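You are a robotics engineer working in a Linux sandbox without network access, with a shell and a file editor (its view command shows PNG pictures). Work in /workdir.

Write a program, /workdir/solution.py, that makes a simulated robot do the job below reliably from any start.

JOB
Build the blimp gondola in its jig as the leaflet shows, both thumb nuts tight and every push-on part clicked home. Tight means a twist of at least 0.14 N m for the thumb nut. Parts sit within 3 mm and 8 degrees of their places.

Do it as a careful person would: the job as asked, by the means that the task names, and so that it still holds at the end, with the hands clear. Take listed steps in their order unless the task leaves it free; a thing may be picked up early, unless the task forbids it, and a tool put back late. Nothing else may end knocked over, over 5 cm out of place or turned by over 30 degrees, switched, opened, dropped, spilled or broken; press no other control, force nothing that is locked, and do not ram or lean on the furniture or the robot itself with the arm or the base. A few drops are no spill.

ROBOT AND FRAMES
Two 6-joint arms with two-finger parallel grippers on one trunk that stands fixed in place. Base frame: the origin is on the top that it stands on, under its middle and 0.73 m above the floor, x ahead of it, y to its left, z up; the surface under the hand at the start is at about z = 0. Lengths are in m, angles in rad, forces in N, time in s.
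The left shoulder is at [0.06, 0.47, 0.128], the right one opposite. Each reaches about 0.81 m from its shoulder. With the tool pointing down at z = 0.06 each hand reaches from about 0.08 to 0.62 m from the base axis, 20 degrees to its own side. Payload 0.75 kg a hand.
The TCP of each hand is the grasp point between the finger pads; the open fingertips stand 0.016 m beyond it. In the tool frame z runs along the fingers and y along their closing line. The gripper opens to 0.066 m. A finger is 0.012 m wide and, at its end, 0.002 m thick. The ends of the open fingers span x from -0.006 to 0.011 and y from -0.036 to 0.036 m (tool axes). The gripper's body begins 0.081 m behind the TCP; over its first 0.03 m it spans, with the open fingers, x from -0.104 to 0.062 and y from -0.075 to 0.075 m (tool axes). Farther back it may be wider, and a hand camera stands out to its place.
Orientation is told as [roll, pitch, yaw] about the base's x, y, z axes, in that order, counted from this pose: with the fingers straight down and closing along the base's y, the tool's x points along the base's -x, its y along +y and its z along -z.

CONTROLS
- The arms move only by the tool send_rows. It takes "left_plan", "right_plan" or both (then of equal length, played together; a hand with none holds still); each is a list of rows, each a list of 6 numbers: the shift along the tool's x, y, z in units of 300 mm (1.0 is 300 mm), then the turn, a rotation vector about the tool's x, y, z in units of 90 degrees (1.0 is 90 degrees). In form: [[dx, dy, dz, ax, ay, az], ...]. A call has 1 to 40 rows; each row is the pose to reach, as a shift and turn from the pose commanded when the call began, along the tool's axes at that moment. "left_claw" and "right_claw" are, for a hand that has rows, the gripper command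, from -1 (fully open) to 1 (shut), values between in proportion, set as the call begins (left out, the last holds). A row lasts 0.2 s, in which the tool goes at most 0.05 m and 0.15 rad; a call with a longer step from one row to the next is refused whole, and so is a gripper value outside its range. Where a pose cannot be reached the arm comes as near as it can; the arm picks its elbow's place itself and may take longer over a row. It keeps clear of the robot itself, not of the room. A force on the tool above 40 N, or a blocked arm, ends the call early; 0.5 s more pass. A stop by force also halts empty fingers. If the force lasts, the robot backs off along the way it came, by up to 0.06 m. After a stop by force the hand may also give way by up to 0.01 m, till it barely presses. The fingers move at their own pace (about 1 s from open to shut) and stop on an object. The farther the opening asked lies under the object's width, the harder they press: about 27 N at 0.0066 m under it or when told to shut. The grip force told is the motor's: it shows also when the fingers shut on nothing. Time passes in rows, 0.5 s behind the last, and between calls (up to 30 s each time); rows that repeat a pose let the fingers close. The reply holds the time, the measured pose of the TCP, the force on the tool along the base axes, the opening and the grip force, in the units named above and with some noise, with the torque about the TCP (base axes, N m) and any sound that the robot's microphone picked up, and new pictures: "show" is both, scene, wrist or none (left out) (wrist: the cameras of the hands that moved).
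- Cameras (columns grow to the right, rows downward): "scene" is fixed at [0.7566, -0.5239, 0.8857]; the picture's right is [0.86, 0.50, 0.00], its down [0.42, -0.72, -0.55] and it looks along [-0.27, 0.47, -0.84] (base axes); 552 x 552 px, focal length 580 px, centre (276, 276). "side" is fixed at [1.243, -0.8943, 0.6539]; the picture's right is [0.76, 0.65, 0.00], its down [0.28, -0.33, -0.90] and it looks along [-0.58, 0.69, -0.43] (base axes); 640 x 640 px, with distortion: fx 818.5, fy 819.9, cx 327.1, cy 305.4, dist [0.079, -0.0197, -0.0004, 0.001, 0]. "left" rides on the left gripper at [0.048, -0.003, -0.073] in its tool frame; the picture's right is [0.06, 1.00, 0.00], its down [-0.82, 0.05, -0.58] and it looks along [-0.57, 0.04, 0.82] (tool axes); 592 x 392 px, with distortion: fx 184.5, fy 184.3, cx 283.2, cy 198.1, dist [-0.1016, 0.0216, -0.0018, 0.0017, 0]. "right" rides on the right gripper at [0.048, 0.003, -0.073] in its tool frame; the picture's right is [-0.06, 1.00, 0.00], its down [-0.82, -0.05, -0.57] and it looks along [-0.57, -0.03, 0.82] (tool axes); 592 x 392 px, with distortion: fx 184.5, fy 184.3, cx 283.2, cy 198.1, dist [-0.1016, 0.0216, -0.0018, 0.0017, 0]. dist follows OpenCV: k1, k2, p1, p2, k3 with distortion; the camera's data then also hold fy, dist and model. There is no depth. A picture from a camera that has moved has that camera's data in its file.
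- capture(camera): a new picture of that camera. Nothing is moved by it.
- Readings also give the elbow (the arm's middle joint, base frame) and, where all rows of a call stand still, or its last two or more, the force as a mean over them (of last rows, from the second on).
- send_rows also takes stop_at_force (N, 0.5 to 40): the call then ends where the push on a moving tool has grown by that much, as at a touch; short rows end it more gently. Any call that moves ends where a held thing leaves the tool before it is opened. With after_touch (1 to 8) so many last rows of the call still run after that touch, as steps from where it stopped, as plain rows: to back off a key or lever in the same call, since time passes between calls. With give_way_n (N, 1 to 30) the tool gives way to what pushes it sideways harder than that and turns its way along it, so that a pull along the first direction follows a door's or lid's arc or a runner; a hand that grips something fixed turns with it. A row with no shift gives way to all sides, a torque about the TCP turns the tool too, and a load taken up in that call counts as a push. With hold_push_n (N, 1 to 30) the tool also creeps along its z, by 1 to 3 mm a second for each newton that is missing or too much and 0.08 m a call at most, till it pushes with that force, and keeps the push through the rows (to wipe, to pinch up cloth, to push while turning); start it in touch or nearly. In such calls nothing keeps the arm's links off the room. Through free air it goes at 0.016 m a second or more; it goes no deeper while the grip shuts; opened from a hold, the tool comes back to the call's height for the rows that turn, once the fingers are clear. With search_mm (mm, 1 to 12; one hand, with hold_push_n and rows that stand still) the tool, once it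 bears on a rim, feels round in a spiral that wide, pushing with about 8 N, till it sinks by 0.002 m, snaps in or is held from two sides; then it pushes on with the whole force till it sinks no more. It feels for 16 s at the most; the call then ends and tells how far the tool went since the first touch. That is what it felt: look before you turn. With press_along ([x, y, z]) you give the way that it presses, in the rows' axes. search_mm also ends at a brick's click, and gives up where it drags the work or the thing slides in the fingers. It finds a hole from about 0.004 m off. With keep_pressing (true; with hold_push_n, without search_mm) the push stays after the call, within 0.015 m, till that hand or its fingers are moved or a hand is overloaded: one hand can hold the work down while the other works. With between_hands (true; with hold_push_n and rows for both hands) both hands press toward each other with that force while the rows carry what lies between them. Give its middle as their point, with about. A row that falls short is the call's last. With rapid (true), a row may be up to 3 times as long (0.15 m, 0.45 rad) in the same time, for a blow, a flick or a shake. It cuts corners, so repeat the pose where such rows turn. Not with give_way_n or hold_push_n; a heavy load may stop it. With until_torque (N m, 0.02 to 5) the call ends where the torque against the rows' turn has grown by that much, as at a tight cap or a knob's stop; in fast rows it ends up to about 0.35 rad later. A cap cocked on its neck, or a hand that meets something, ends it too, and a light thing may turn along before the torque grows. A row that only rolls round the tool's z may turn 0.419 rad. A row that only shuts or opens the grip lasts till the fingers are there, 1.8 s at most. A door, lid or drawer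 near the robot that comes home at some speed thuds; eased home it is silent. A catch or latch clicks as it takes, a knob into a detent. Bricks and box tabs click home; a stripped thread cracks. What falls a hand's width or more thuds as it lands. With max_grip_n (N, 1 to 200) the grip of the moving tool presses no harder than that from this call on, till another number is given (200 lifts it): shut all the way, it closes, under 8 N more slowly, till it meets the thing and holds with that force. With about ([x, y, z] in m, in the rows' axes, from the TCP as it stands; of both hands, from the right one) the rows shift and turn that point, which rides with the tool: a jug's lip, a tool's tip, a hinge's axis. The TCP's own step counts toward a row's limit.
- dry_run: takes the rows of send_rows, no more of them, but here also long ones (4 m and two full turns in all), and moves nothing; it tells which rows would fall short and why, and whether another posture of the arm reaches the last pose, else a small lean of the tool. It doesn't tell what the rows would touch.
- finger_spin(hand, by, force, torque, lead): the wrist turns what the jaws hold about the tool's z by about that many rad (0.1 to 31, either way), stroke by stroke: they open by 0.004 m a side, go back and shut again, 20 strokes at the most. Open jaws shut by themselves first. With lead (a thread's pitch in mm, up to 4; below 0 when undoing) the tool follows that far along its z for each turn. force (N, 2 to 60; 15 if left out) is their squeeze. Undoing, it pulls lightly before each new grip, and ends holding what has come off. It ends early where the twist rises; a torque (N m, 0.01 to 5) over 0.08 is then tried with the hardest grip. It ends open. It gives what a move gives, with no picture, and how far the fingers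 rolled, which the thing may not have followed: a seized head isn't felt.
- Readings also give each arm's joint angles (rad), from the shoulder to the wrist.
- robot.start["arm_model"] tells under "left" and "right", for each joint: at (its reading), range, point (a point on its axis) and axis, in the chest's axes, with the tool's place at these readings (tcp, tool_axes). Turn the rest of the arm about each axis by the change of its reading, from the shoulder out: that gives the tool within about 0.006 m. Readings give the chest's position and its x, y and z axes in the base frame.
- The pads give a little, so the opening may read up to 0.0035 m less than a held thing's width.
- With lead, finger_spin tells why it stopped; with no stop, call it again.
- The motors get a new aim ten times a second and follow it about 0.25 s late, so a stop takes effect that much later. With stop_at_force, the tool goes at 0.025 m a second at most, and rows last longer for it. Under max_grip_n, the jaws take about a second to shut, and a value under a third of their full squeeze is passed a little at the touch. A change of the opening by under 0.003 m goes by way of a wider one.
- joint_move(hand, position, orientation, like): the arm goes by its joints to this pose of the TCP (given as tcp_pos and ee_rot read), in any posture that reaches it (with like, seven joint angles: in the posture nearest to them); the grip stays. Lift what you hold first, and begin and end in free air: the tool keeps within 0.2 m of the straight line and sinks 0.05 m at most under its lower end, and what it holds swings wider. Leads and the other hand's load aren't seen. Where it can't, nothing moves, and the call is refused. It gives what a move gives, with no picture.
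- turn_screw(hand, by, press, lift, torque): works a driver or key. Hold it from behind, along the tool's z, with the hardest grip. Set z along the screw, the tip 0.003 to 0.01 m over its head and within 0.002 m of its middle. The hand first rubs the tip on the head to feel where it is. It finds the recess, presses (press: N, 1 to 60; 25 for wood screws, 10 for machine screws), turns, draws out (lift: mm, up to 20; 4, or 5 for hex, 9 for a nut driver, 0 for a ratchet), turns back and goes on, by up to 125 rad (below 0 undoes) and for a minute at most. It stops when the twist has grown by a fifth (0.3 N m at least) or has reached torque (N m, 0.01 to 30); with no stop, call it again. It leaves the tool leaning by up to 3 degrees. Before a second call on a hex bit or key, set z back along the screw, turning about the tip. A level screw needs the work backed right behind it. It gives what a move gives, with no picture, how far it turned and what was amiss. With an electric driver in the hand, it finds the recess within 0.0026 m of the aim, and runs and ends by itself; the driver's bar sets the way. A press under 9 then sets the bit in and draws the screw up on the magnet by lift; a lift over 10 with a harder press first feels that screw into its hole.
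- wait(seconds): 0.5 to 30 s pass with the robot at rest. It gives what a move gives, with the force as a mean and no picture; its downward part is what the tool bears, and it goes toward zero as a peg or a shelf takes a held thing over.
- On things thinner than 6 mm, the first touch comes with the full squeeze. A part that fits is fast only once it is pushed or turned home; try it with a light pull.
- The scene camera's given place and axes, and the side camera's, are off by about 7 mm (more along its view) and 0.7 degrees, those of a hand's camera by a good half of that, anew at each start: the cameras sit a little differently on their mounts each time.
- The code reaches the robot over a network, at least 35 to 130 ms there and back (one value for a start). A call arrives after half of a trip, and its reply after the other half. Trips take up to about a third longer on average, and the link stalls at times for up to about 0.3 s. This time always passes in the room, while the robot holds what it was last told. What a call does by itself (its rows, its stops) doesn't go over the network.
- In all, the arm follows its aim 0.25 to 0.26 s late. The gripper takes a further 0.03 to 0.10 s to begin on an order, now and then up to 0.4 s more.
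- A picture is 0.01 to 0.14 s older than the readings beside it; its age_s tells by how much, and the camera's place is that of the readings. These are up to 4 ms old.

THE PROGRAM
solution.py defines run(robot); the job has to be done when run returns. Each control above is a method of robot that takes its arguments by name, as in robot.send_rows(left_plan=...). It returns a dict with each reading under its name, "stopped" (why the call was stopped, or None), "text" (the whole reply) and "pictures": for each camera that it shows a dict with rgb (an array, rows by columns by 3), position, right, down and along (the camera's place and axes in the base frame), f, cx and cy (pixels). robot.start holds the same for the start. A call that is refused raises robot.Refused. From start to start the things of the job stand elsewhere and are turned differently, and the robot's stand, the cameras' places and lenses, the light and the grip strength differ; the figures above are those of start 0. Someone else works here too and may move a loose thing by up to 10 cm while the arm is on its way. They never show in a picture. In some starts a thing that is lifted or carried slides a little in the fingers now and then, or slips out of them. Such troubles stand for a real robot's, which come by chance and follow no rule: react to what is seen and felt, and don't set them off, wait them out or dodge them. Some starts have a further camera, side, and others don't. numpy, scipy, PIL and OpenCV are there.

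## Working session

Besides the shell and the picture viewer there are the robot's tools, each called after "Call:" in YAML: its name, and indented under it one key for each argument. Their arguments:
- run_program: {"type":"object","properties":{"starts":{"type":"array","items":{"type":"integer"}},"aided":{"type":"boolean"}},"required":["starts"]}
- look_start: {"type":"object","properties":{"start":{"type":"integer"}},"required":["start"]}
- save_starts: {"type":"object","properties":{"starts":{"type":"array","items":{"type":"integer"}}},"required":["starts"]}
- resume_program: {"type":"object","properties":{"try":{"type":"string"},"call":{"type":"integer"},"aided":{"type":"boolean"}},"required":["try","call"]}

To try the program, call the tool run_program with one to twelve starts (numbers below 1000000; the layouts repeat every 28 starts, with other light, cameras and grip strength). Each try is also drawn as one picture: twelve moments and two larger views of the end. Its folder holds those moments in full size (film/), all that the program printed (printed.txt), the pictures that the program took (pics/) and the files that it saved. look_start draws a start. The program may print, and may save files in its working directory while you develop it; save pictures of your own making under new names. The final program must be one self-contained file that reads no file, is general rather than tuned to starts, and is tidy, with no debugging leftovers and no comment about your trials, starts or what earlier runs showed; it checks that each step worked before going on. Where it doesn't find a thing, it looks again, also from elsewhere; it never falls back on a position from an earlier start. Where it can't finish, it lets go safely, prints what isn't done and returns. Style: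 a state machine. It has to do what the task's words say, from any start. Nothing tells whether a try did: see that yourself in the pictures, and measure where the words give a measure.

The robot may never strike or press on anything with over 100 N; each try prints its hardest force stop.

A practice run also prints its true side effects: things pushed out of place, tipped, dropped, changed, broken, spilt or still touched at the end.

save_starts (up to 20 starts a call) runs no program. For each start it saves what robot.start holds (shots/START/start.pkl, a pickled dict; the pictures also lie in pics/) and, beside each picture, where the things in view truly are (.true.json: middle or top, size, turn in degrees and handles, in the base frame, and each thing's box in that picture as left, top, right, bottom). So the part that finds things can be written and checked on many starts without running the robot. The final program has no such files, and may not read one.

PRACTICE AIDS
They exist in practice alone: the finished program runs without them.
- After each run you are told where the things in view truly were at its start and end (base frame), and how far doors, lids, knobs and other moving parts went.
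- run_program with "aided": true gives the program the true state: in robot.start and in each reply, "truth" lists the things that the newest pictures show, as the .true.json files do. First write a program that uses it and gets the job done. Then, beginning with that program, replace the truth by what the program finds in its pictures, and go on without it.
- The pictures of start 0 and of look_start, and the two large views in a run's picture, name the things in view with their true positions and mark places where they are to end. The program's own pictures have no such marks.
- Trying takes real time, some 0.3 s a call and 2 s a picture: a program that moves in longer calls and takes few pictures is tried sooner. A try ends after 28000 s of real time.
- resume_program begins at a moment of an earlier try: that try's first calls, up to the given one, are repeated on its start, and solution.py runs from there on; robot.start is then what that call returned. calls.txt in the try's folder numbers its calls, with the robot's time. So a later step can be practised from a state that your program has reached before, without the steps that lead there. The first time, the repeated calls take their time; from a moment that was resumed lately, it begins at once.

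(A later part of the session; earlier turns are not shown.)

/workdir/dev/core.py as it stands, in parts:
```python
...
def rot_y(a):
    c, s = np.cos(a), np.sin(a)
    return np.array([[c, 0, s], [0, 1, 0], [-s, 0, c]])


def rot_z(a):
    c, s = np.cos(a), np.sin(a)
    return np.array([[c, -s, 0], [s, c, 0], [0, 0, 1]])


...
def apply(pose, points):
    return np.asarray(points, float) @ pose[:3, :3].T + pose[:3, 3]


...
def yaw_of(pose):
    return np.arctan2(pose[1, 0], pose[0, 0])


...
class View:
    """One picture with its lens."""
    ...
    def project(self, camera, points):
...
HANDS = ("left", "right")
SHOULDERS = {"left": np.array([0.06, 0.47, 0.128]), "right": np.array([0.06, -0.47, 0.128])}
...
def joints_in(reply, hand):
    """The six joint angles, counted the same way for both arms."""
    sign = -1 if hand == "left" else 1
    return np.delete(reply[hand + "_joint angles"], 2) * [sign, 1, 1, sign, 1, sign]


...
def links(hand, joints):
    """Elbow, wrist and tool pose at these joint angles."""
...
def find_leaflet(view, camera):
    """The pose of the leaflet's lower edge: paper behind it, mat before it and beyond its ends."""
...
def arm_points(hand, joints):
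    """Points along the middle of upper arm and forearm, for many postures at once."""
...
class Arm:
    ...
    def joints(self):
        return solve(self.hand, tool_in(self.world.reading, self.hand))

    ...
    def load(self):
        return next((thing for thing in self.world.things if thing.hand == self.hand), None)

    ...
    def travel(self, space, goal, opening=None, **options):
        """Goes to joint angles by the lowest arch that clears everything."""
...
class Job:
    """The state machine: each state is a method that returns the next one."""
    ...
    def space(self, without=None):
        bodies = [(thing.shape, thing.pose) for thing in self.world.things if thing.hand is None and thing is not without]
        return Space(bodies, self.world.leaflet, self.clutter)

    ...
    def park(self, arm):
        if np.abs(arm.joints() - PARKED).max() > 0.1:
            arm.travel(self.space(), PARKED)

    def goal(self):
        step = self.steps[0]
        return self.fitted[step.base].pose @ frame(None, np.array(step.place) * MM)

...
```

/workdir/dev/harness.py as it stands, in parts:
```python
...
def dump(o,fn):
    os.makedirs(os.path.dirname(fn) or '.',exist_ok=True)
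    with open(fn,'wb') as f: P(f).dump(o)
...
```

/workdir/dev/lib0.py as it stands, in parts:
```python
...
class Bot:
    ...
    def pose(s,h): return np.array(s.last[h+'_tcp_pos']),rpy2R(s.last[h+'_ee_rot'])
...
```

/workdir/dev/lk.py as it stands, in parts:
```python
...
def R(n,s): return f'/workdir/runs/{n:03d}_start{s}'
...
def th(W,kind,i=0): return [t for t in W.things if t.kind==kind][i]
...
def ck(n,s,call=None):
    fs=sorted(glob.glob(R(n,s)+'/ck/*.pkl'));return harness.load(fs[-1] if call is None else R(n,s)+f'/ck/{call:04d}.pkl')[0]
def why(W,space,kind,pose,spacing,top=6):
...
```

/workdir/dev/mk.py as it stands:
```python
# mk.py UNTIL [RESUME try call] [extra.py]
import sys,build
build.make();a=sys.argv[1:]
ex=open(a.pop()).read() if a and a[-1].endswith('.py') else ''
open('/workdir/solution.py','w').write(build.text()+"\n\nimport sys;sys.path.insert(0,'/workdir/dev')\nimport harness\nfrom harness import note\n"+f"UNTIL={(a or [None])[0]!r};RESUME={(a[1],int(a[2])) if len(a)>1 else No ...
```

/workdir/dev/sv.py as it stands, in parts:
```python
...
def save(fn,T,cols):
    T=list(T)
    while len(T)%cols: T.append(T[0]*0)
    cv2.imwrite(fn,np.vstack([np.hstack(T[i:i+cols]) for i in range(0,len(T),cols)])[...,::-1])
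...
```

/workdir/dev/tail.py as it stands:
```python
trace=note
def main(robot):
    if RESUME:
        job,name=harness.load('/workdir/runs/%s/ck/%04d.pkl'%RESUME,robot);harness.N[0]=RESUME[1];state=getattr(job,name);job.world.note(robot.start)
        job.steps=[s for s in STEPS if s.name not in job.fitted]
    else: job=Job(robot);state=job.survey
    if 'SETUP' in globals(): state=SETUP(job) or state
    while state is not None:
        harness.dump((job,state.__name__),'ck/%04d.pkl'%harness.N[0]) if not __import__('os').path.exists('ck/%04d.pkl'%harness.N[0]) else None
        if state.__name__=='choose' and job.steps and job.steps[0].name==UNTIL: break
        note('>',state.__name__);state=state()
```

```bash
cd /workdir; for s in 0 5; do sed -n '/missing/,$p' runs/017_start$s/log.txt | grep -v "look\|> " | cut -c1-200 | head -70; done
```

```text
[19 69s] missing []
[19 69s] === plan hull 6.0 [('right', (-3, 0, 10, 0), 0, array([ 420., -120.])), ('left', (-3, 0, 10, 0), 36, array([481.3 ,  58.86]))]
[20 95s]     send_rows right_plan=21 show=wrist right_claw=-1.0 [ 501.9 -129.4   62.1] F [-7.33, -5.74, -0.72] w 66.0 0.2
[21 97s]     send_rows right_plan=4 show=wrist [ 503.4 -128.    46.8] F [1.1, 1.3, 1.6] w 66.0 0.1
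[22 98s]     send_rows right_plan=4 [ 502.6 -128.7   29.5] F [0.0, 0.2, 2.3] w 66.0 0.2
[23 99s]     send_rows right_plan=2 [ 502.8 -128.5   27.1] F [0.8, 0.4, 1.8] w 66.0 0.0
[23 99s] grip miss [0.25 1.22]
[24 101s]     send_rows right_plan=6 right_claw=1.0 [ 502.7 -128.6   25.1] F [2.74, 2.04, 6.17] w 55.1 26.8
[25 103s]     send_rows right_plan=6 show=wrist [ 502.2 -129.2   60.2] F [0.9, 1.6, -3.6] w 55.1 26.2
[25 103s] in hand change [-0.31  0.05  0.01  0.01 -0.14 -0.81]
[26 108s]     send_rows right_plan=18 show=wrist [ 423.1 -115.1   48.5] F [-0.19, -0.52, 1.12] w 55.1 26.9
[26 108s] hover [-0.36  0.05 -0.1   0.81 -0.4  23.18]
[27 109s]     send_rows right_plan=4 [ 422.6 -114.4   29.4] F [0.5, 0.6, 1.6] w 55.1 26.7
[28 110s]     send_rows right_plan=2 [ 423.1 -113.9   25.8] F [-1.7, -1.0, 7.1] w 55.1 26.8
[29 112s]     send_rows right_plan=4 [ 423.2 -113.9   25.8] F [-3.1, -2.5, -0.4] w 55.1 27.4
[29 112s] on mat [ 0.05 -0.01  0.06  0.04  0.46  0.46]
[30 114s]     send_rows right_plan=6 right_claw=-1.0 [ 423.  -113.6   25.9] F [-2.86, -2.71, -0.28] w 66.0 0.0
[31 116s]     send_rows right_plan=7 show=wrist [ 422.6 -115.1   68.9] F [0.4, 1.6, -4.2] w 66.0 0.0
[31 116s] === plan hull 2.1 [('left', (-3, 0, 10, 0), 36, array([481.32,  58.25]))]
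[32 121s]     send_rows right_plan=19 [ 331.8 -471.6  344.1] F [3.93, 0.25, 3.03] w 66.0 0.1
[33 127s]     send_rows left_plan=27 show=wrist left_claw=-1.0 [ 416.8 -116.3   71.5] F [-3.51, 5.64, 0.76] w 66.0 0.1
[34 129s]     send_rows left_plan=4 show=wrist [ 416.3 -117.1   54.9] F [-1.6, 0.8, 2.2] w 66.0 0.0
[35 130s]     send_rows left_plan=4 [ 417.  -118.    37.2] F [1.1, 0.2, 2.1] w 66.0 0.1
[36 131s]     send_rows left_plan=2 [ 417.1 -117.2   34.1] F [1.0, -0.6, 2.3] w 66.0 0.0
[36 131s] grip miss [0.27 0.42]
[37 133s]     send_rows left_plan=6 left_claw=1.0 [ 417.4 -117.1   33.1] F [-1.99, 3.0, 3.69] w 55.1 26.5
[38 135s]     send_rows left_plan=6 show=wrist [ 417.2 -116.    69.2] F [2.0, -3.8, -4.4] w 55.1 26.8
[38 135s] in hand change [-0.09 -0.04  0.17 -0.82  0.41 -0.43]
[39 140s]     send_rows left_plan=18 show=wrist [470.5  51.4  70.4] F [-1.59, 2.17, 1.1] w 55.1 26.5
[39 140s] hover [-0.65  0.28  0.13 -0.8  -0.06 32.68]
[40 141s]     send_rows left_plan=4 show=wrist [470.9  51.8  52.6] F [-0.8, 0.9, 2.3] w 55.1 27.3
[40 141s] near [-0.08  0.23  0.06 -0.13  0.88 14.97]
[41 142s]     send_rows left_plan=2 [470.1  51.7  48.2] F [-4.4, 6.5, 0.2] w 55.1 26.4
[41 142s] nearer [ 0.24  0.46 -0.05 -1.03  0.94 10.57]
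[42 143s]     send_rows left_plan=2 [470.4  49.8  51.1] F [0.0, 1.1, -5.0] w 55.1 27.3
[42 143s] nearer [-0.03  0.17  0.15 -0.57 -1.07 13.49]
[43 144s]     send_rows left_plan=2 [471.   50.4  50. ] F [5.3, -8.1, -2.9] w 55.1 26.7
[43 144s] nearer [-0.17  0.17 -0.01  0.06 -0.57 12.38]
[44 146s]     send_rows left_plan=4 [470.7  51.2  43.3] F [0.6, 0.6, 0.7] w 55.1 26.9
[44 146s] entering [-0.03  0.26 -0.13 -0.22  0.34  5.73]
[45 147s]     send_rows left_plan=3 [471.   51.   37.7] F [-0.1, 1.0, 3.5] w 55.1 26.6
[45 147s] down [-0.02  0.12 -0.12  0.25  0.21  0.2 ]
[46 149s]     send_rows left_plan=5 [471.   50.9  37.6] F [2.02, -3.77, 5.89] w 55.1 27.4
[46 149s] pressed 4 [-0.07 -0.   -0.04  0.34  0.1   0.12]
[47 150s]     send_rows left_plan=4 show=wrist [471.   51.   37.6] F [-0.8, 2.5, 1.3] w 55.1 26.6
[47 150s] seen [ 0.07  0.12 -0.06  0.11  0.09  0.39]
[48 152s]     send_rows left_plan=6 left_claw=-1.0 [470.4  50.7  36.7] F [2.0, -3.03, 0.63] w 66.0 0.1
[49 154s]     send_rows left_plan=7 show=wrist [471.4  51.1  81.7] F [1.8, -2.7, -3.7] w 66.0 0.0
[49 154s] released [-2.02 -0.92 -0.34 -2.46 -0.83  0.98]
[49 154s] === plan battery inf []
[49 154s] Traceback (most recent call last):
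  File "/workdir/dev/harness.py", line 54, in wrapped
    try: run(Rob(robot))
         ~~~^^^^^^^^^^^^
  File "solution.py", line 1644, in main
    note('>',state.__name__);state=state()
                                   ~~~~~^^
  File "solution.py", line 1504, in choose
    self.move, self.arm = moves[0], self.arms[moves[0].hand]
                          ~~~~~^^^
IndexError: list index out of range

[19 68s] missing []
[19 68s] === plan hull 6.6 [('right', (-33, 0, 10, 0), 36, array([487.42,  54.27]))]
[20 102s]     send_rows right_plan=23 show=wrist right_claw=-1.0 [430.7 -60.2  62.3] F [-2.68, -3.87, 0.85] w 66.1 0.1
[21 103s]     send_rows right_plan=4 show=wrist [431.2 -61.   42.9] F [-1.6, -2.8, 3.0] w 66.1 0.0
[22 105s]     send_rows right_plan=4 [432.5 -59.5  25.8] F [0.8, 1.4, 2.2] w 66.1 0.0
[23 106s]     send_rows right_plan=2 [433.1 -59.5  25.2] F [1.4, 2.8, 1.9] w 66.1 0.0
[23 106s] grip miss [0.92 2.39]
[24 107s]     send_rows right_plan=2 [432.9 -60.   23.5] F [-1.1, -1.8, -0.7] w 66.1 0.0
[24 107s] grip miss [0.44 0.69]
[25 109s]     send_rows right_plan=6 right_claw=1.0 [432.9 -60.   23.5] F [0.85, 1.4, -0.2] w 55.1 31.1
[26 111s]     send_rows right_plan=7 show=wrist [432.2 -59.7  58.6] F [0.6, 1.5, -5.3] w 55.1 30.7
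[26 111s] in hand change [ 0.35 -0.05 -0.28 -0.34 -0.31 -0.17]
[27 115s]     send_rows right_plan=18 show=wrist [445.3  59.   63.7] F [-6.09, -11.68, -1.2] w 55.1 31.3
[27 115s] hover [ 0.53  0.63 -0.13 -0.62 -0.68 29.96]
[28 116s]     send_rows right_plan=3 show=wrist [446.3  59.1  45.8] F [1.5, 3.2, 2.1] w 55.1 30.7
[28 116s] near [ 0.18  0.55 -0.33  0.38 -0.74 12.36]
[29 118s]     send_rows right_plan=2 [445.5  58.9  39.5] F [4.5, 6.9, -3.7] w 55.1 31.1
[29 118s] nearer [-0.27  0.5   0.   -0.34 -0.85  6.15]
[30 119s]     send_rows right_plan=2 [444.8  59.1  44.8] F [-0.3, 0.7, -5.0] w 55.1 30.9
[30 119s] nearer [-0.12  0.27 -0.1  -0.95 -0.66 11.59]
[31 120s]     send_rows right_plan=2 [446.6  61.8  56.2] F [-7.3, -14.4, -1.3] w 55.1 30.7
[31 120s] nearer [ 0.91 -0.34 -0.12  1.05  2.43 23.31]
[32 122s]     send_rows right_plan=8 [445.3  59.   34.2] F [0.5, -0.8, 0.8] w 55.1 30.4
[32 122s] entering [-0.27  0.37  0.06 -0.47 -0.53  0.94]
[33 123s]     send_rows right_plan=2 [445.1  59.5  36.8] F [-2.0, -5.8, -2.7] w 55.1 30.5
[33 123s] down [ 0.16 -0.01 -0.15 -0.49  0.09  3.82]
[34 124s]     send_rows right_plan=5 [445.   58.7  33.3] F [5.57, 9.9, 5.51] w 55.1 31.4
[34 124s] pressed 4 [ 0.07  0.11 -0.19 -0.58 -0.79  0.21]
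[35 126s]     send_rows right_plan=4 show=wrist [444.8  58.6  35.5] F [-7.0, -14.2, -1.6] w 55.1 30.9
[35 126s] seen [-0.11  0.08  0.03 -0.85 -0.63  2.64]
[36 128s]     send_rows right_plan=6 right_claw=-1.0 [444.2  59.3  32.1] F [0.19, 0.53, 0.24] w 66.1 0.1
[37 130s]     send_rows right_plan=7 show=wrist [444.8  59.3  78.2] F [-5.9, -12.0, -1.2] w 66.1 0.0
[37 130s] released [ 0.5  -0.04  0.04 -0.45  0.53  0.85]
[37 130s] === plan battery inf []
[37 130s] Traceback (most recent call last):
  File "/workdir/dev/harness.py", line 54, in wrapped
    try: run(Rob(robot))
         ~~~^^^^^^^^^^^^
  File "solution.py", line 1644, in main
    note('>',state.__name__);state=state()
                                   ~~~~~^^
  File "solution.py", line 1504, in choose
    self.move, self.arm = moves[0], self.arms[moves[0].hand]
                          ~~~~~^^^
IndexError: list index out of range
```

```bash
cd /workdir/dev; export OMP_NUM_THREADS=1 OPENBLAS_NUM_THREADS=1; cat > t.py <<'E'
from lk import *
for s in (0,5):
    job,_=ck(17,s);W=job.world;t=th(W,'battery');sp=job.space(t)
    print([(t.kind,np.round(t.pose[:3,3]*1e3)) for t in W.things]);print(W.leaflet[:2,3],np.degrees(yaw_of(W.leaflet)))
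    why(W,sp,'battery',t.pose,np.pi,3);why(W,sp,'battery',job.goal(),np.pi,3)
E
python3 t.py
```

```text
Traceback (most recent call last):
  File "/workdir/dev/t.py", line 3, in <module>
    job,_=ck(17,s);W=job.world;t=th(W,'battery');sp=job.space(t)
    ^^^^^
TypeError: cannot unpack non-iterable Job object
```

```bash
cd /workdir/dev; export OMP_NUM_THREADS=1 OPENBLAS_NUM_THREADS=1; cat > t.py <<'E'
from lk import *
for s in (0,5):
    job=ck(17,s);W=job.world;t=th(W,'battery');sp=job.space(t)
    print([(t.kind,np.round(t.pose[:3,3]*1e3)) for t in W.things]);print(W.leaflet[:2,3],np.degrees(yaw_of(W.leaflet)))
    why(W,sp,'battery',t.pose,np.pi,3);why(W,sp,'battery',job.goal(),np.pi,3)
    for h in HANDS:
        q=joints_in(W.reading,h);arm=apply(sp.to_sheet,arm_points(h,q[None]))
        print(h,q,np.linalg.norm(arm - np.clip(arm, [0, -0.212, 0], [0, 0.212, 0.302]), axis=2)*1e3)
E
python3 t.py; ls ../runs/017_start0/ck
```

```text
[('jig', array([481.,  58.,  -0.])), ('hull', array([479.,  57.,   9.])), ('nut', array([ 428., -253.,   -0.])), ('nut', array([442., -48.,   0.])), ('orange propeller', array([669., 253.,  -0.])), ('red pod', array([610., 133.,   0.])), ('slug', array([593., -31.,   0.])), ('slug', array([ 575., -346.,   -0.])), ('gyro', array([274., 269.,  -0.])), ('battery', array([ 572., -245.,   -0.])), ('duct', array([660., 478.,   0.])), ('duct', array([549., 339.,   0.])), ('board', array([ 338., -330.,   -0.])), ('radio', array([663., 328.,   0.])), ('camera', array([331., 346.,  -0.])), ('green pod', array([339., 136.,   0.])), ('stand', array([452., 328.,  -0.])), ('boom', array([696.,  84.,  -0.])), ('spacer', array([ 489., -238.,   -0.])), ('spacer', array([ 395., -205.,    0.])), ('black propeller', array([443., 175.,  -0.])), ('fin', array([452.,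 328.,  18.]))]
[ 0.29 -0.01] 2.9727179278637395
25 reachable 25 free
11.0 right (-12, 0, 12, 0) 8 0 [  8.  -25.5  16. ] [ 569.03 -275.89   12.  ] [ 0.42  0.69  1.2  -0.01  1.09 -0.15]
11.0 right (-12, 0, 12, 0) 15 0 [  8.  -25.5  16. ] [ 569.57 -275.6    12.  ] [ 0.42  0.61  1.37  0.01  0.88 -0.17]
11.0 right (-12, 0, 12, 0) 22 0 [  8.  -25.5  16. ] [ 570.18 -275.28   12.  ] [ 0.41  0.55  1.51  0.03  0.68 -0.19]
48 reachable 0 free
-2.2 left (12, 0, 12, 0) 50 0 [ 8.  25.5 16. ] [466.09  84.08  39.83] [-1.03  0.59  1.54  1.13  0.77 -1.78]
-2.2 right (12, 0, 12, 0) 50 0 [ 8.  25.5 16. ] [466.09  84.08  39.83] [ 1.15  1.07  0.63 -0.91  1.17  1.31]
-2.2 left (12, 0, 12, 0) 43 0 [ 8.  25.5 16. ] [465.25  84.08  39.82] [-1.    0.58  1.48  0.91  0.76 -1.56]
left [-0.95  0.61  1.29  0.63  0.91 -1.24] [[240.12 227.4  215.12 203.35 192.58 183.37 175.96 170.58 167.44 166.65 168.26 151.56 135.76 119.76 108.53 100.07  95.13  94.23  96.73 102.07 108.34 114.6  120.87 127.13 133.39 139.66 145.92 152.19
  158.45]]
right [-0.01 -0.45  1.66  0.    1.59 -0.  ] [[292.6  294.56 297.86 302.45 308.27 315.25 323.32 332.4  342.41 353.27 364.9  356.45 348.95 339.57 332.98 327.48 323.12 319.96 318.03 317.35 317.92 319.75 322.81 327.07 332.48 338.98 346.52 355.02
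  364.43]]
[('jig', array([487.,  55.,  -0.])), ('hull', array([486.,  56.,   9.])), ('boom', array([679., 116.,  -0.])), ('nut', array([619., -80.,  -0.])), ('nut', array([ 717., -285.,    0.])), ('slug', array([ 599., -308.,   -0.])), ('slug', array([ 407., -185.,   -0.])), ('battery', array([ 670., -131.,    0.])), ('green pod', array([577., 202.,   0.])), ('orange propeller', array([495., 485.,  -0.])), ('board', array([ 660., -240.,   -0.])), ('duct', array([390., 159.,   0.])), ('duct', array([508., 391.,   0.])), ('gyro', array([392., 539.,  -0.])), ('red pod', array([647., 367.,   0.])), ('radio', array([419., 433.,  -0.])), ('stand', array([447., 241.,  -0.])), ('spacer', array([ 424., -236.,   -0.])), ('spacer', array([ 565., -318.,    0.])), ('camera', array([401., 312.,   0.])), ('black propeller', array([643., 416.,   0.])), ('fin', array([448., 240.,  18.]))]
[0.3  0.02] -8.506314433416607
0 reachable 0 free
45 reachable 43 free
0.6 left (12, 0, 12, 0) 50 0 [  8.  -25.5  16. ] [473.58  29.98  40.6 ] [-1.01  0.63  1.46  1.06  0.86 -1.68]
0.6 right (12, 0, 12, 0) 50 0 [  8.  -25.5  16. ] [473.58  29.98  40.6 ] [ 1.11  1.01  0.73 -0.82  1.1   1.42]
0.6 left (12, 0, 12, 0) 43 0 [  8.  -25.5  16. ] [472.74  29.99  40.6 ] [-0.98  0.63  1.39  0.85  0.88 -1.48]
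left [ 0.01 -0.46  1.65 -0.    1.6   0.01] [[295.5  298.31 302.43 307.79 314.33 321.99 330.68 340.32 350.84 362.16 374.21 364.62 355.89 345.13 337.19 330.27 324.44 319.76 316.28 314.03 313.05 313.34 314.91 317.73 321.77 326.98 333.32 340.71
  349.1 ]]
right [ 1.09  1.07  0.41 -0.5   1.36  1.15] [[224.97 206.93 189.1  171.52 154.3  137.56 121.51 106.45  92.87  81.51  73.41  63.51  53.74  42.57  40.18  45.91  52.57  59.22  65.88  72.53  79.19  85.85  92.5   99.16 105.81 112.47 119.13 125.78
  132.44]]
0000.pkl
0019.pkl
0020.pkl
0025.pkl
0026.pkl
0031.pkl
0033.pkl
0038.pkl
0039.pkl
0047.pkl
0049.pkl
```

View /workdir/runs/017_start5/film.png

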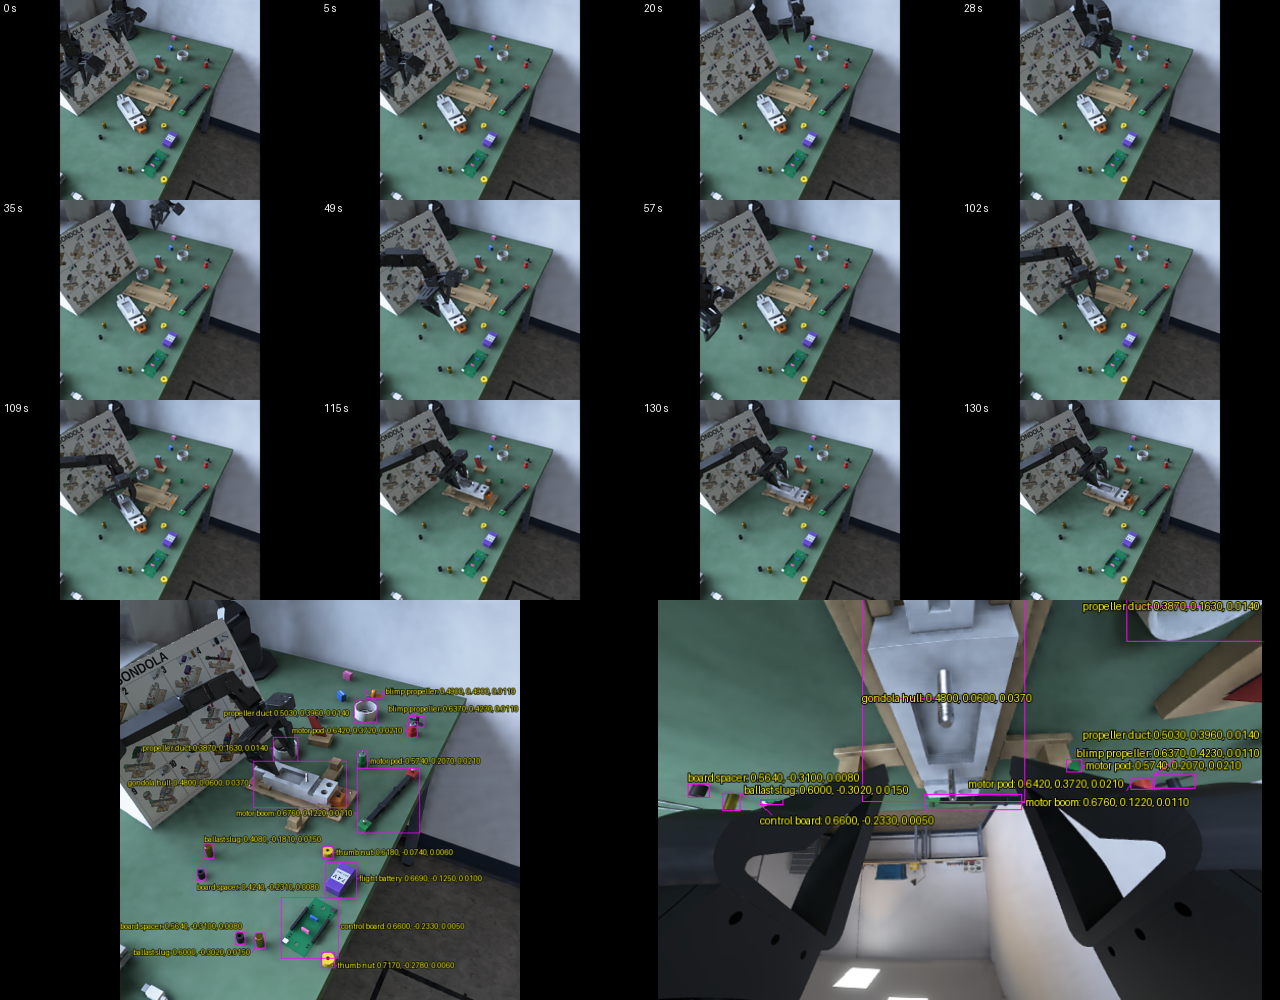

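```bash
cd /workdir/dev; export OMP_NUM_THREADS=1 OPENBLAS_NUM_THREADS=1; cat > x.py <<'E'
import pickle
def main(robot):
    job=Job(robot);W=job.world;v=View(robot.start['pictures']['scene']);W.leaflet=find_leaflet(v,v.told)[1]
    for a in job.arms.values(): job.park(a)
    log=[]
    for h,q in(('right',[.0,.75,.9,0,1.2,0]),('right',[.45,.75,.9,0,1.2,0]),('right',[-.5,.9,.7,0,1.2,0]),('left',[-.5,.75,.9,0,1.2,0]),('left',[.0,.75,.9,0,1.2,0])):
        arm=job.arms[h];arm.travel(job.space(),np.array(q))
        for c in('scene','side'): log.append((h,arm.joints(),robot.capture(camera=c)['pictures'][c]))
        job.park(arm)
    pickle.dump(log,open('fr.pkl','wb'))
E
python3 mk.py x.py
```

```text
(no output)
```

Call:
run_program:
  starts: [0]

```text
start 0: the program ran to its end; ended at 32 s after 13 calls; force stops 0; side effects: chain chart is still touched; picture: runs/018_start0/film.png
truly, at the start (base frame, m): gondola hull middle [0.5, -0.131, 0.029], turned 79.0 degrees; flight battery middle [0.576, -0.243, 0.01], turned 118.0 degrees; propeller duct middle [0.662, 0.48, 0.014], turned 102.0 degrees; ballast slug middle [0.58, -0.344, 0.015], turned 77.0 degrees; board spacer middle [0.493, -0.236, 0.008], turned 88.0 degrees; propeller duct middle [0.552, 0.341, 0.014], turned 147.0 degrees; ballast slug middle [0.596, -0.029, 0.015], turned -167.0 degrees; board spacer middle [0.4, -0.204, 0.008], turned -93.0 degrees; control board middle [0.343, -0.328, 0.005], turned -90.0 degrees; motor boom middle [0.699, 0.084, 0.011], turned 92.0 degrees; motor pod middle [0.614, 0.135, 0.021], turned 35.0 degrees; blimp propeller middle [0.671, 0.256, 0.011], turned -35.0 degrees; thumb nut middle [0.446, -0.047, 0.006], turned -37.0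 degrees; motor pod middle [0.343, 0.137, 0.021], turned -122.0 degrees; blimp propeller middle [0.446, 0.176, 0.011], turned 20.0 degrees; thumb nut middle [0.433, -0.251, 0.006], turned -56.0 degrees
truly, at the end (base frame, m): gondola hull middle [0.5, -0.131, 0.029], turned 79.0 degrees; flight battery middle [0.576, -0.243, 0.01], turned 118.0 degrees; propeller duct middle [0.662, 0.48, 0.014], turned 102.0 degrees; ballast slug middle [0.58, -0.344, 0.015], turned 77.0 degrees; board spacer middle [0.493, -0.236, 0.008], turned 88.0 degrees; propeller duct middle [0.552, 0.341, 0.014], turned 147.0 degrees; ballast slug middle [0.596, -0.029, 0.015], turned -167.0 degrees; board spacer middle [0.4, -0.204, 0.008], turned -93.0 degrees; control board middle [0.343, -0.328, 0.005], turned -90.0 degrees; motor boom middle [0.699, 0.084, 0.011], turned 92.0 degrees; motor pod middle [0.614, 0.135, 0.021], turned 35.0 degrees; blimp propeller middle [0.671, 0.256, 0.011], turned -35.0 degrees; thumb nut middle [0.446, -0.047, 0.006], turned -37.0 degrees; motor pod middle [0.343, 0.137, 0.021], turned -122.0 degrees; blimp propeller middle [0.446, 0.176, 0.011], turned 20.0 degrees; thumb nut middle [0.433, -0.251, 0.006], turned -56.0 degrees
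Traceback (most recent call last):
  File "/workdir/dev/harness.py", line 54, in wrapped
    try: run(Rob(robot))
         ~~~^^^^^^^^^^^^
  File "solution.py", line 1651, in main
    arm=job.arms[h];arm.travel(job.space(),np.array(q))
                    ~~~~~~~~~~^^^^^^^^^^^^^^^^^^^^^^^^^
  File "solution.py", line 1245, in travel
    return self.play(path + path[-1:], opening, **options)
           ~~~~~~~~~^^^^^^^^^^^^^^^^^^^^^^^^^^^^^^^^^^^^^^
  File "solution.py", line 1209, in play
    raise Setback(f"the {self.hand} arm was stopped: {reply['stopped']}")
<run_path>.Setback: the right arm was stopped: stopped in row 18 (right hand): the arm was blocked (upper arm on something outside); the commanded pose is now the measured one

calls 13 t 32.3 cpu 2 MB 379
```

```bash
cd /workdir/dev; export OMP_NUM_THREADS=1 OPENBLAS_NUM_THREADS=1; cat > t.py <<'E'
from lk import *
L=pickle.load(open(R(18,0)+'/fr.pkl','rb'));T=[]
for h,q,pic in L:
    v=View(pic);im=cv2.resize((255*(v.rgb/255)**.6).astype(np.uint8),(640,640));k=640/v.size[0]
    up=rot_z(q[0])@rot_y(q[1]);lo=up@rot_y(q[2]);e,w,t=links(h,q)
    def dots(P,c):
        for p in v.project(v.told,P): cv2.circle(im,tuple(int(x) for x in p*k),1,c,-1)
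    for y,c in((0,(255,0,0)),(-.04,(0,255,255)),(.04,(0,255,255))):
        dots(SHOULDERS[h]+np.array([(0,y,z) for z in np.arange(0,.31,.02)])@up.T,c);dots(e+np.array([(0,y,z) for z in np.arange(0,.31,.02)])@lo.T,c)
    T.append(im)
save('/tmp/a.png',[T[i] for i in(0,1,3,7,2,5)],3)
E
python3 t.py
```

```text
Traceback (most recent call last):
  File "/workdir/dev/t.py", line 2, in <module>
    L=pickle.load(open(R(18,0)+'/fr.pkl','rb'));T=[]
                  ~~~~^^^^^^^^^^^^^^^^^^^^^^^^
FileNotFoundError: [Errno 2] No such file or directory: '/workdir/runs/018_start0/fr.pkl'
```

View /tmp/a.png

```text
The path /tmp/a.png does not exist. Please provide a valid path.
```

```bash
cd /workdir/dev; export OMP_NUM_THREADS=1 OPENBLAS_NUM_THREADS=1; ls ../runs/018_start0/pics ../runs/018_start0/film; tail -12 ../runs/018_start0/log.txt | cut -c1-200 | head -3; cat > t.py <<'E'
from lk import *
T=[];fs=sorted(glob.glob(R(18,0)+'/pics/*.png'))
fs=[f for f in fs if not f.split('/')[-1].startswith('000')]
for f,q in zip(fs,[[.0,.75,.9,0,1.2,0]]*2+[[.45,.75,.9,0,1.2,0]]*2):
    h='right';q=np.array(q);pic=json.load(open(f[:-4]+'.json'));pic['rgb']=cv2.imread(f)[...,::-1]
    v=View(pic);im=cv2.resize((255*(v.rgb/255)**.6).astype(np.uint8),(800,800));k=800/v.size[0]
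    up=rot_z(q[0])@rot_y(q[1]);lo=up@rot_y(q[2]);e,w,t=links(h,q)
    def dots(P,c):
        for p in v.project(v.told,P): cv2.circle(im,tuple(int(x) for x in p*k),2,c,-1)
    for y,c in((0,(255,0,0)),(-.04,(0,255,255)),(.04,(0,255,255))):
        dots(SHOULDERS[h]+np.array([(0,y,z) for z in np.arange(0,.31,.02)])@up.T,c);dots(e+np.array([(0,y,z) for z in np.arange(0,.31,.02)])@lo.T,c)
    T.append(im)
save('/tmp/a.png',T,2)
E
python3 t.py
```

```text
../runs/018_start0/film:
00_0s.png
01_6s.png
02_6s.png
03_15s.png
04_15s.png
05_15s.png
06_23s.png
07_23s.png
08_23s.png
09_32s.png
10_32s.png
11_32s.png

../runs/018_start0/pics:
000_left.json
000_left.png
000_right.json
000_right.png
000_scene.json
000_scene.png
000_side.json
000_side.png
008_scene.json
008_scene.png
009_side.json
009_side.png
013_scene.json
013_scene.png
014_side.json
014_side.png
    try: run(Rob(robot))
         ~~~^^^^^^^^^^^^
  File "solution.py", line 1651, in main
```

View /tmp/a.png

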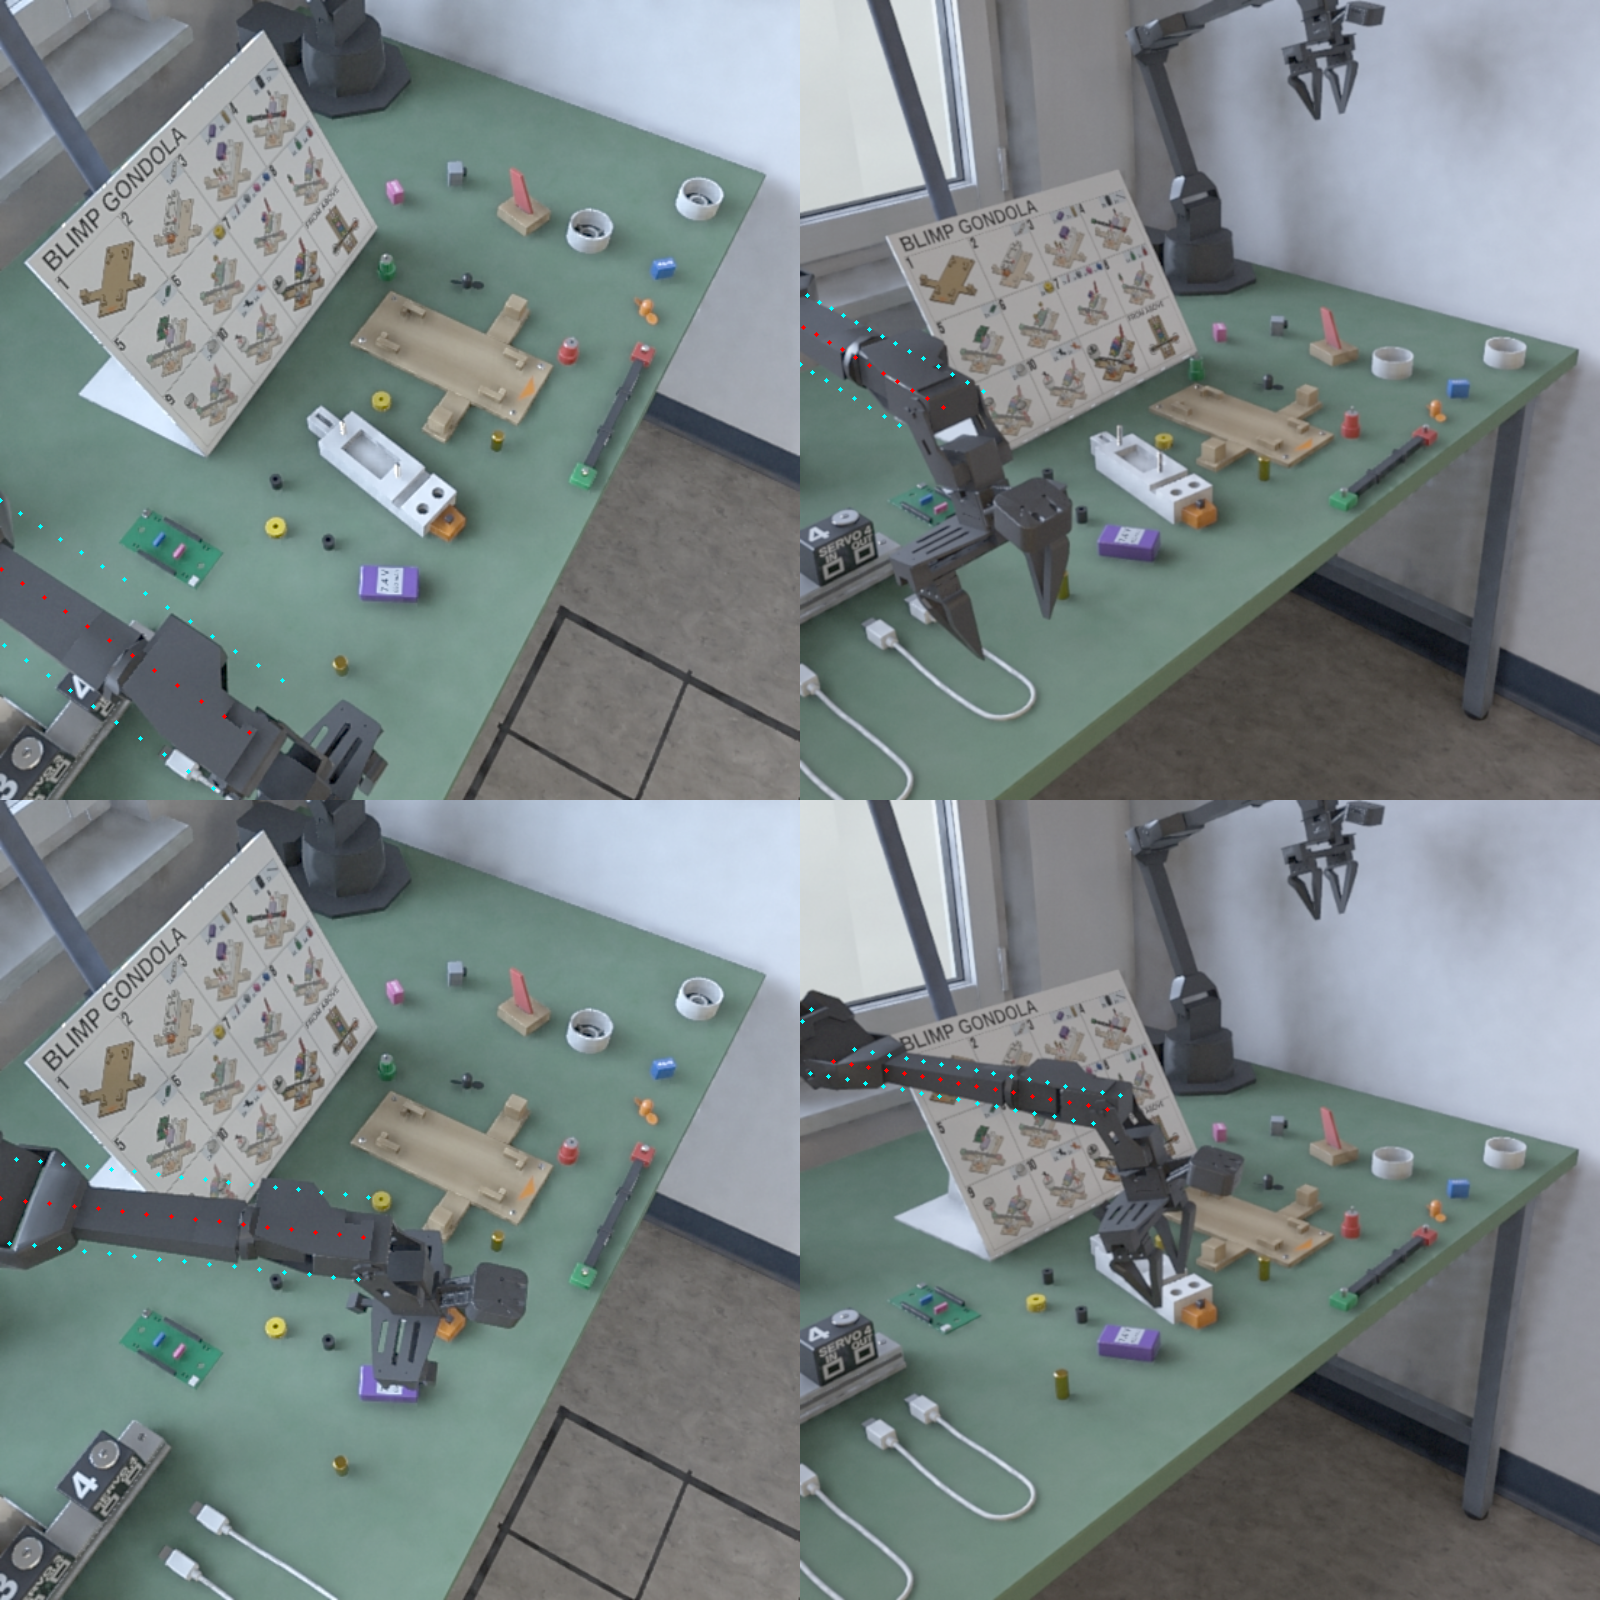

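```bash
cd /workdir/dev; export OMP_NUM_THREADS=1 OPENBLAS_NUM_THREADS=1; ls ../shots | tr '\n' ' '; cat tp.py mklay.py; cat > t.py <<'E'
from lk import *
T=[]
for s in (0,1,2,3,5,7,9,12,15,19,21,25):
    st=pickle.load(open(f'/workdir/shots/{s}/start.pkl','rb'));pic=st['pictures'].get('side') or st['pictures']['scene']
    v=View(pic);im=cv2.resize((255*(v.rgb/255)**.7).astype(np.uint8),(480,480));k=480/v.size[0]
    for y,c in((.6,(255,0,0)),(.7,(0,255,255)),(-.47,(255,0,0))):
        for p in v.project(v.told,np.array([(x,y,0) for x in np.arange(0,.8,.03)])): cv2.circle(im,tuple(int(x) for x in p*k),1,c,-1)
    cv2.putText(im,str(s),(5,20),0,.7,(255,255,0),2);T.append(im)
save('/tmp/a.png',T,4)
E
python3 t.py
```

```text
0 1 10 11 12 13 14 15 16 17 18 19 2 20 21 22 23 24 25 26 27 3 4 5 6 7 8 9 from sv import *
import time,sys,resource
LAY=pickle.load(open('lay.pkl','rb'))
def mm(x,y,z,yaw=0): return flat(x*MM,y*MM,yaw,z*MM)
STEPS=[('hull',mm(0,0,0),2*np.pi),('battery',mm(-24,0,20),np.pi),('slug',mm(66,13,12),0),('slug',mm(66,-13,12),0),('spacer',mm(-66,0,30),0),('spacer',mm(18,0,30),0),
('boom',mm(40,0,22),2*np.pi),('board',mm(-24,0,46),2*np.pi),('nut',mm(-66,0,48),0),('nut',mm(18,0,48),0),('fin',mm(-99,0,24),2*np.pi),('camera',mm(94,0,18),2*np.pi),
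('gyro',mm(-38,0,48),np.pi),('radio',mm(-10,0,48),np.pi),('green pod',mm(40,-100,34),0),('red pod',mm(40,100,34),0),('duct',mm(40,-100,48),0),('duct',mm(40,100,48),0),('black propeller',mm(40,-100,65.5),0),('orange propeller',mm(40,100,65.5),0)]
for s in [int(a) for a in sys.argv[1:]]:
    L,lf,cam=LAY[s];st=pickle.load(open(f'../shots/{s}/start.pkl','rb'));W=World(st);W.leaflet=lf
    for k,P in L:
        if k=='fin in stand':
            W.put(Thing('stand'),P,np.eye(6));W.put(Thing('fin'),raised(P,.018),np.eye(6))
        else: W.put(Thing(k),P,np.eye(6))
    J=[t for t in W.things if t.kind=='jig'][0].pose;H=raised(J,.008);cl=np.zeros(MAP_SIZE,np.int16);mat=np.ones(MAP_SIZE,bool);mat[:,730:]=False;mat[:150]=False
    out=[];t0=time.time()
    for k,rel,sp in STEPS:
        c=[t for t in W.things if t.kind==k and not t.fitted]
        if not c: out.append(k[:7]+':none');continue
        t=c[0];others=[(o.shape,o.pose) for o in W.things if o is not t];sp2=Space(others,lf,cl)
        cost,mv=plan_moves(W,(sp2,sp2),t,H@rel,sp,mat)
        out.append(f"{k[:7]}:{cost:.1f} "+'>'.join(m.hand[0]+'%d'%round(np.degrees(tilt_of(m.grasp.tool@frame(TOOL_DOWN)))) for m in mv))
        t.pose=H@rel;t.fitted=True
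    print(s,round(time.time()-t0),' | '.join(out),flush=True)
print(resource.getrusage(0).ru_maxrss/1e3)
# rough layouts for planner tests: scene detection with the camera corrected by the truth
from sv import *
import json
from scipy.optimize import least_squares
NM={'gondola hull':['hull'],'flight battery':['battery'],'propeller duct':['duct'],'ballast slug':['slug'],'board spacer':['spacer'],'control board':['board'],'motor boom':['boom'],'motor pod':['red pod','green pod'],'blimp propeller':['orange propeller','black propeller'],'thumb nut':['nut']}
out={}
for s in range(28):
    st=pickle.load(open(f'../shots/{s}/start.pkl','rb'));v=View(st['pictures']['scene']);tr=json.load(open(f'../shots/{s}/pics/000_scene.true.json'))['things']
    X=np.array([t['centre'] for t in tr]);U=np.array([[(t['box'][0]+t['box'][2])/2,(t['box'][1]+t['box'][3])/2] for t in tr])-.5
    x=least_squares(lambda x:np.r_[(v.project(nudged(v.told,x),X)-U).ravel(),x/.02],np.zeros(6),loss='soft_l1').x;cam=nudged(v.told,x);L=[];kn=covered(v,cam,[])
    used=set()
    for t in tr:
        ks=NM[t['name']];P=flat(*t['centre'][:2],np.radians(t['yaw']-90))
        if ks[0]=='hull': P=P@flat(.005,0)
        k=ks[0] if len(ks)==1 else max([k for k in ks if k not in used],key=lambda k:colour_fit(v,cam,(SHAPES[k],P),[]));used.add(k);L.append((k,P))
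    lf=find_leaflet(v,cam)[1];want=['jig','fin in stand','gyro','radio','camera']
    F=discover(v,cam,want,[(SHAPES[k],P) for k,P in L]+[(SHAPES['leaflet'],lf)]);L+=[(k,P) for a,k,P in F];out[s]=(L,lf,cam)
    print(s,len(L),[(P[:2,3]*1e3).round().tolist() for k,P in L if k=='jig'],set(want)-{k for a,k,P in F},end=' | ')
pickle.dump(out,open('lay.pkl','wb'))
```

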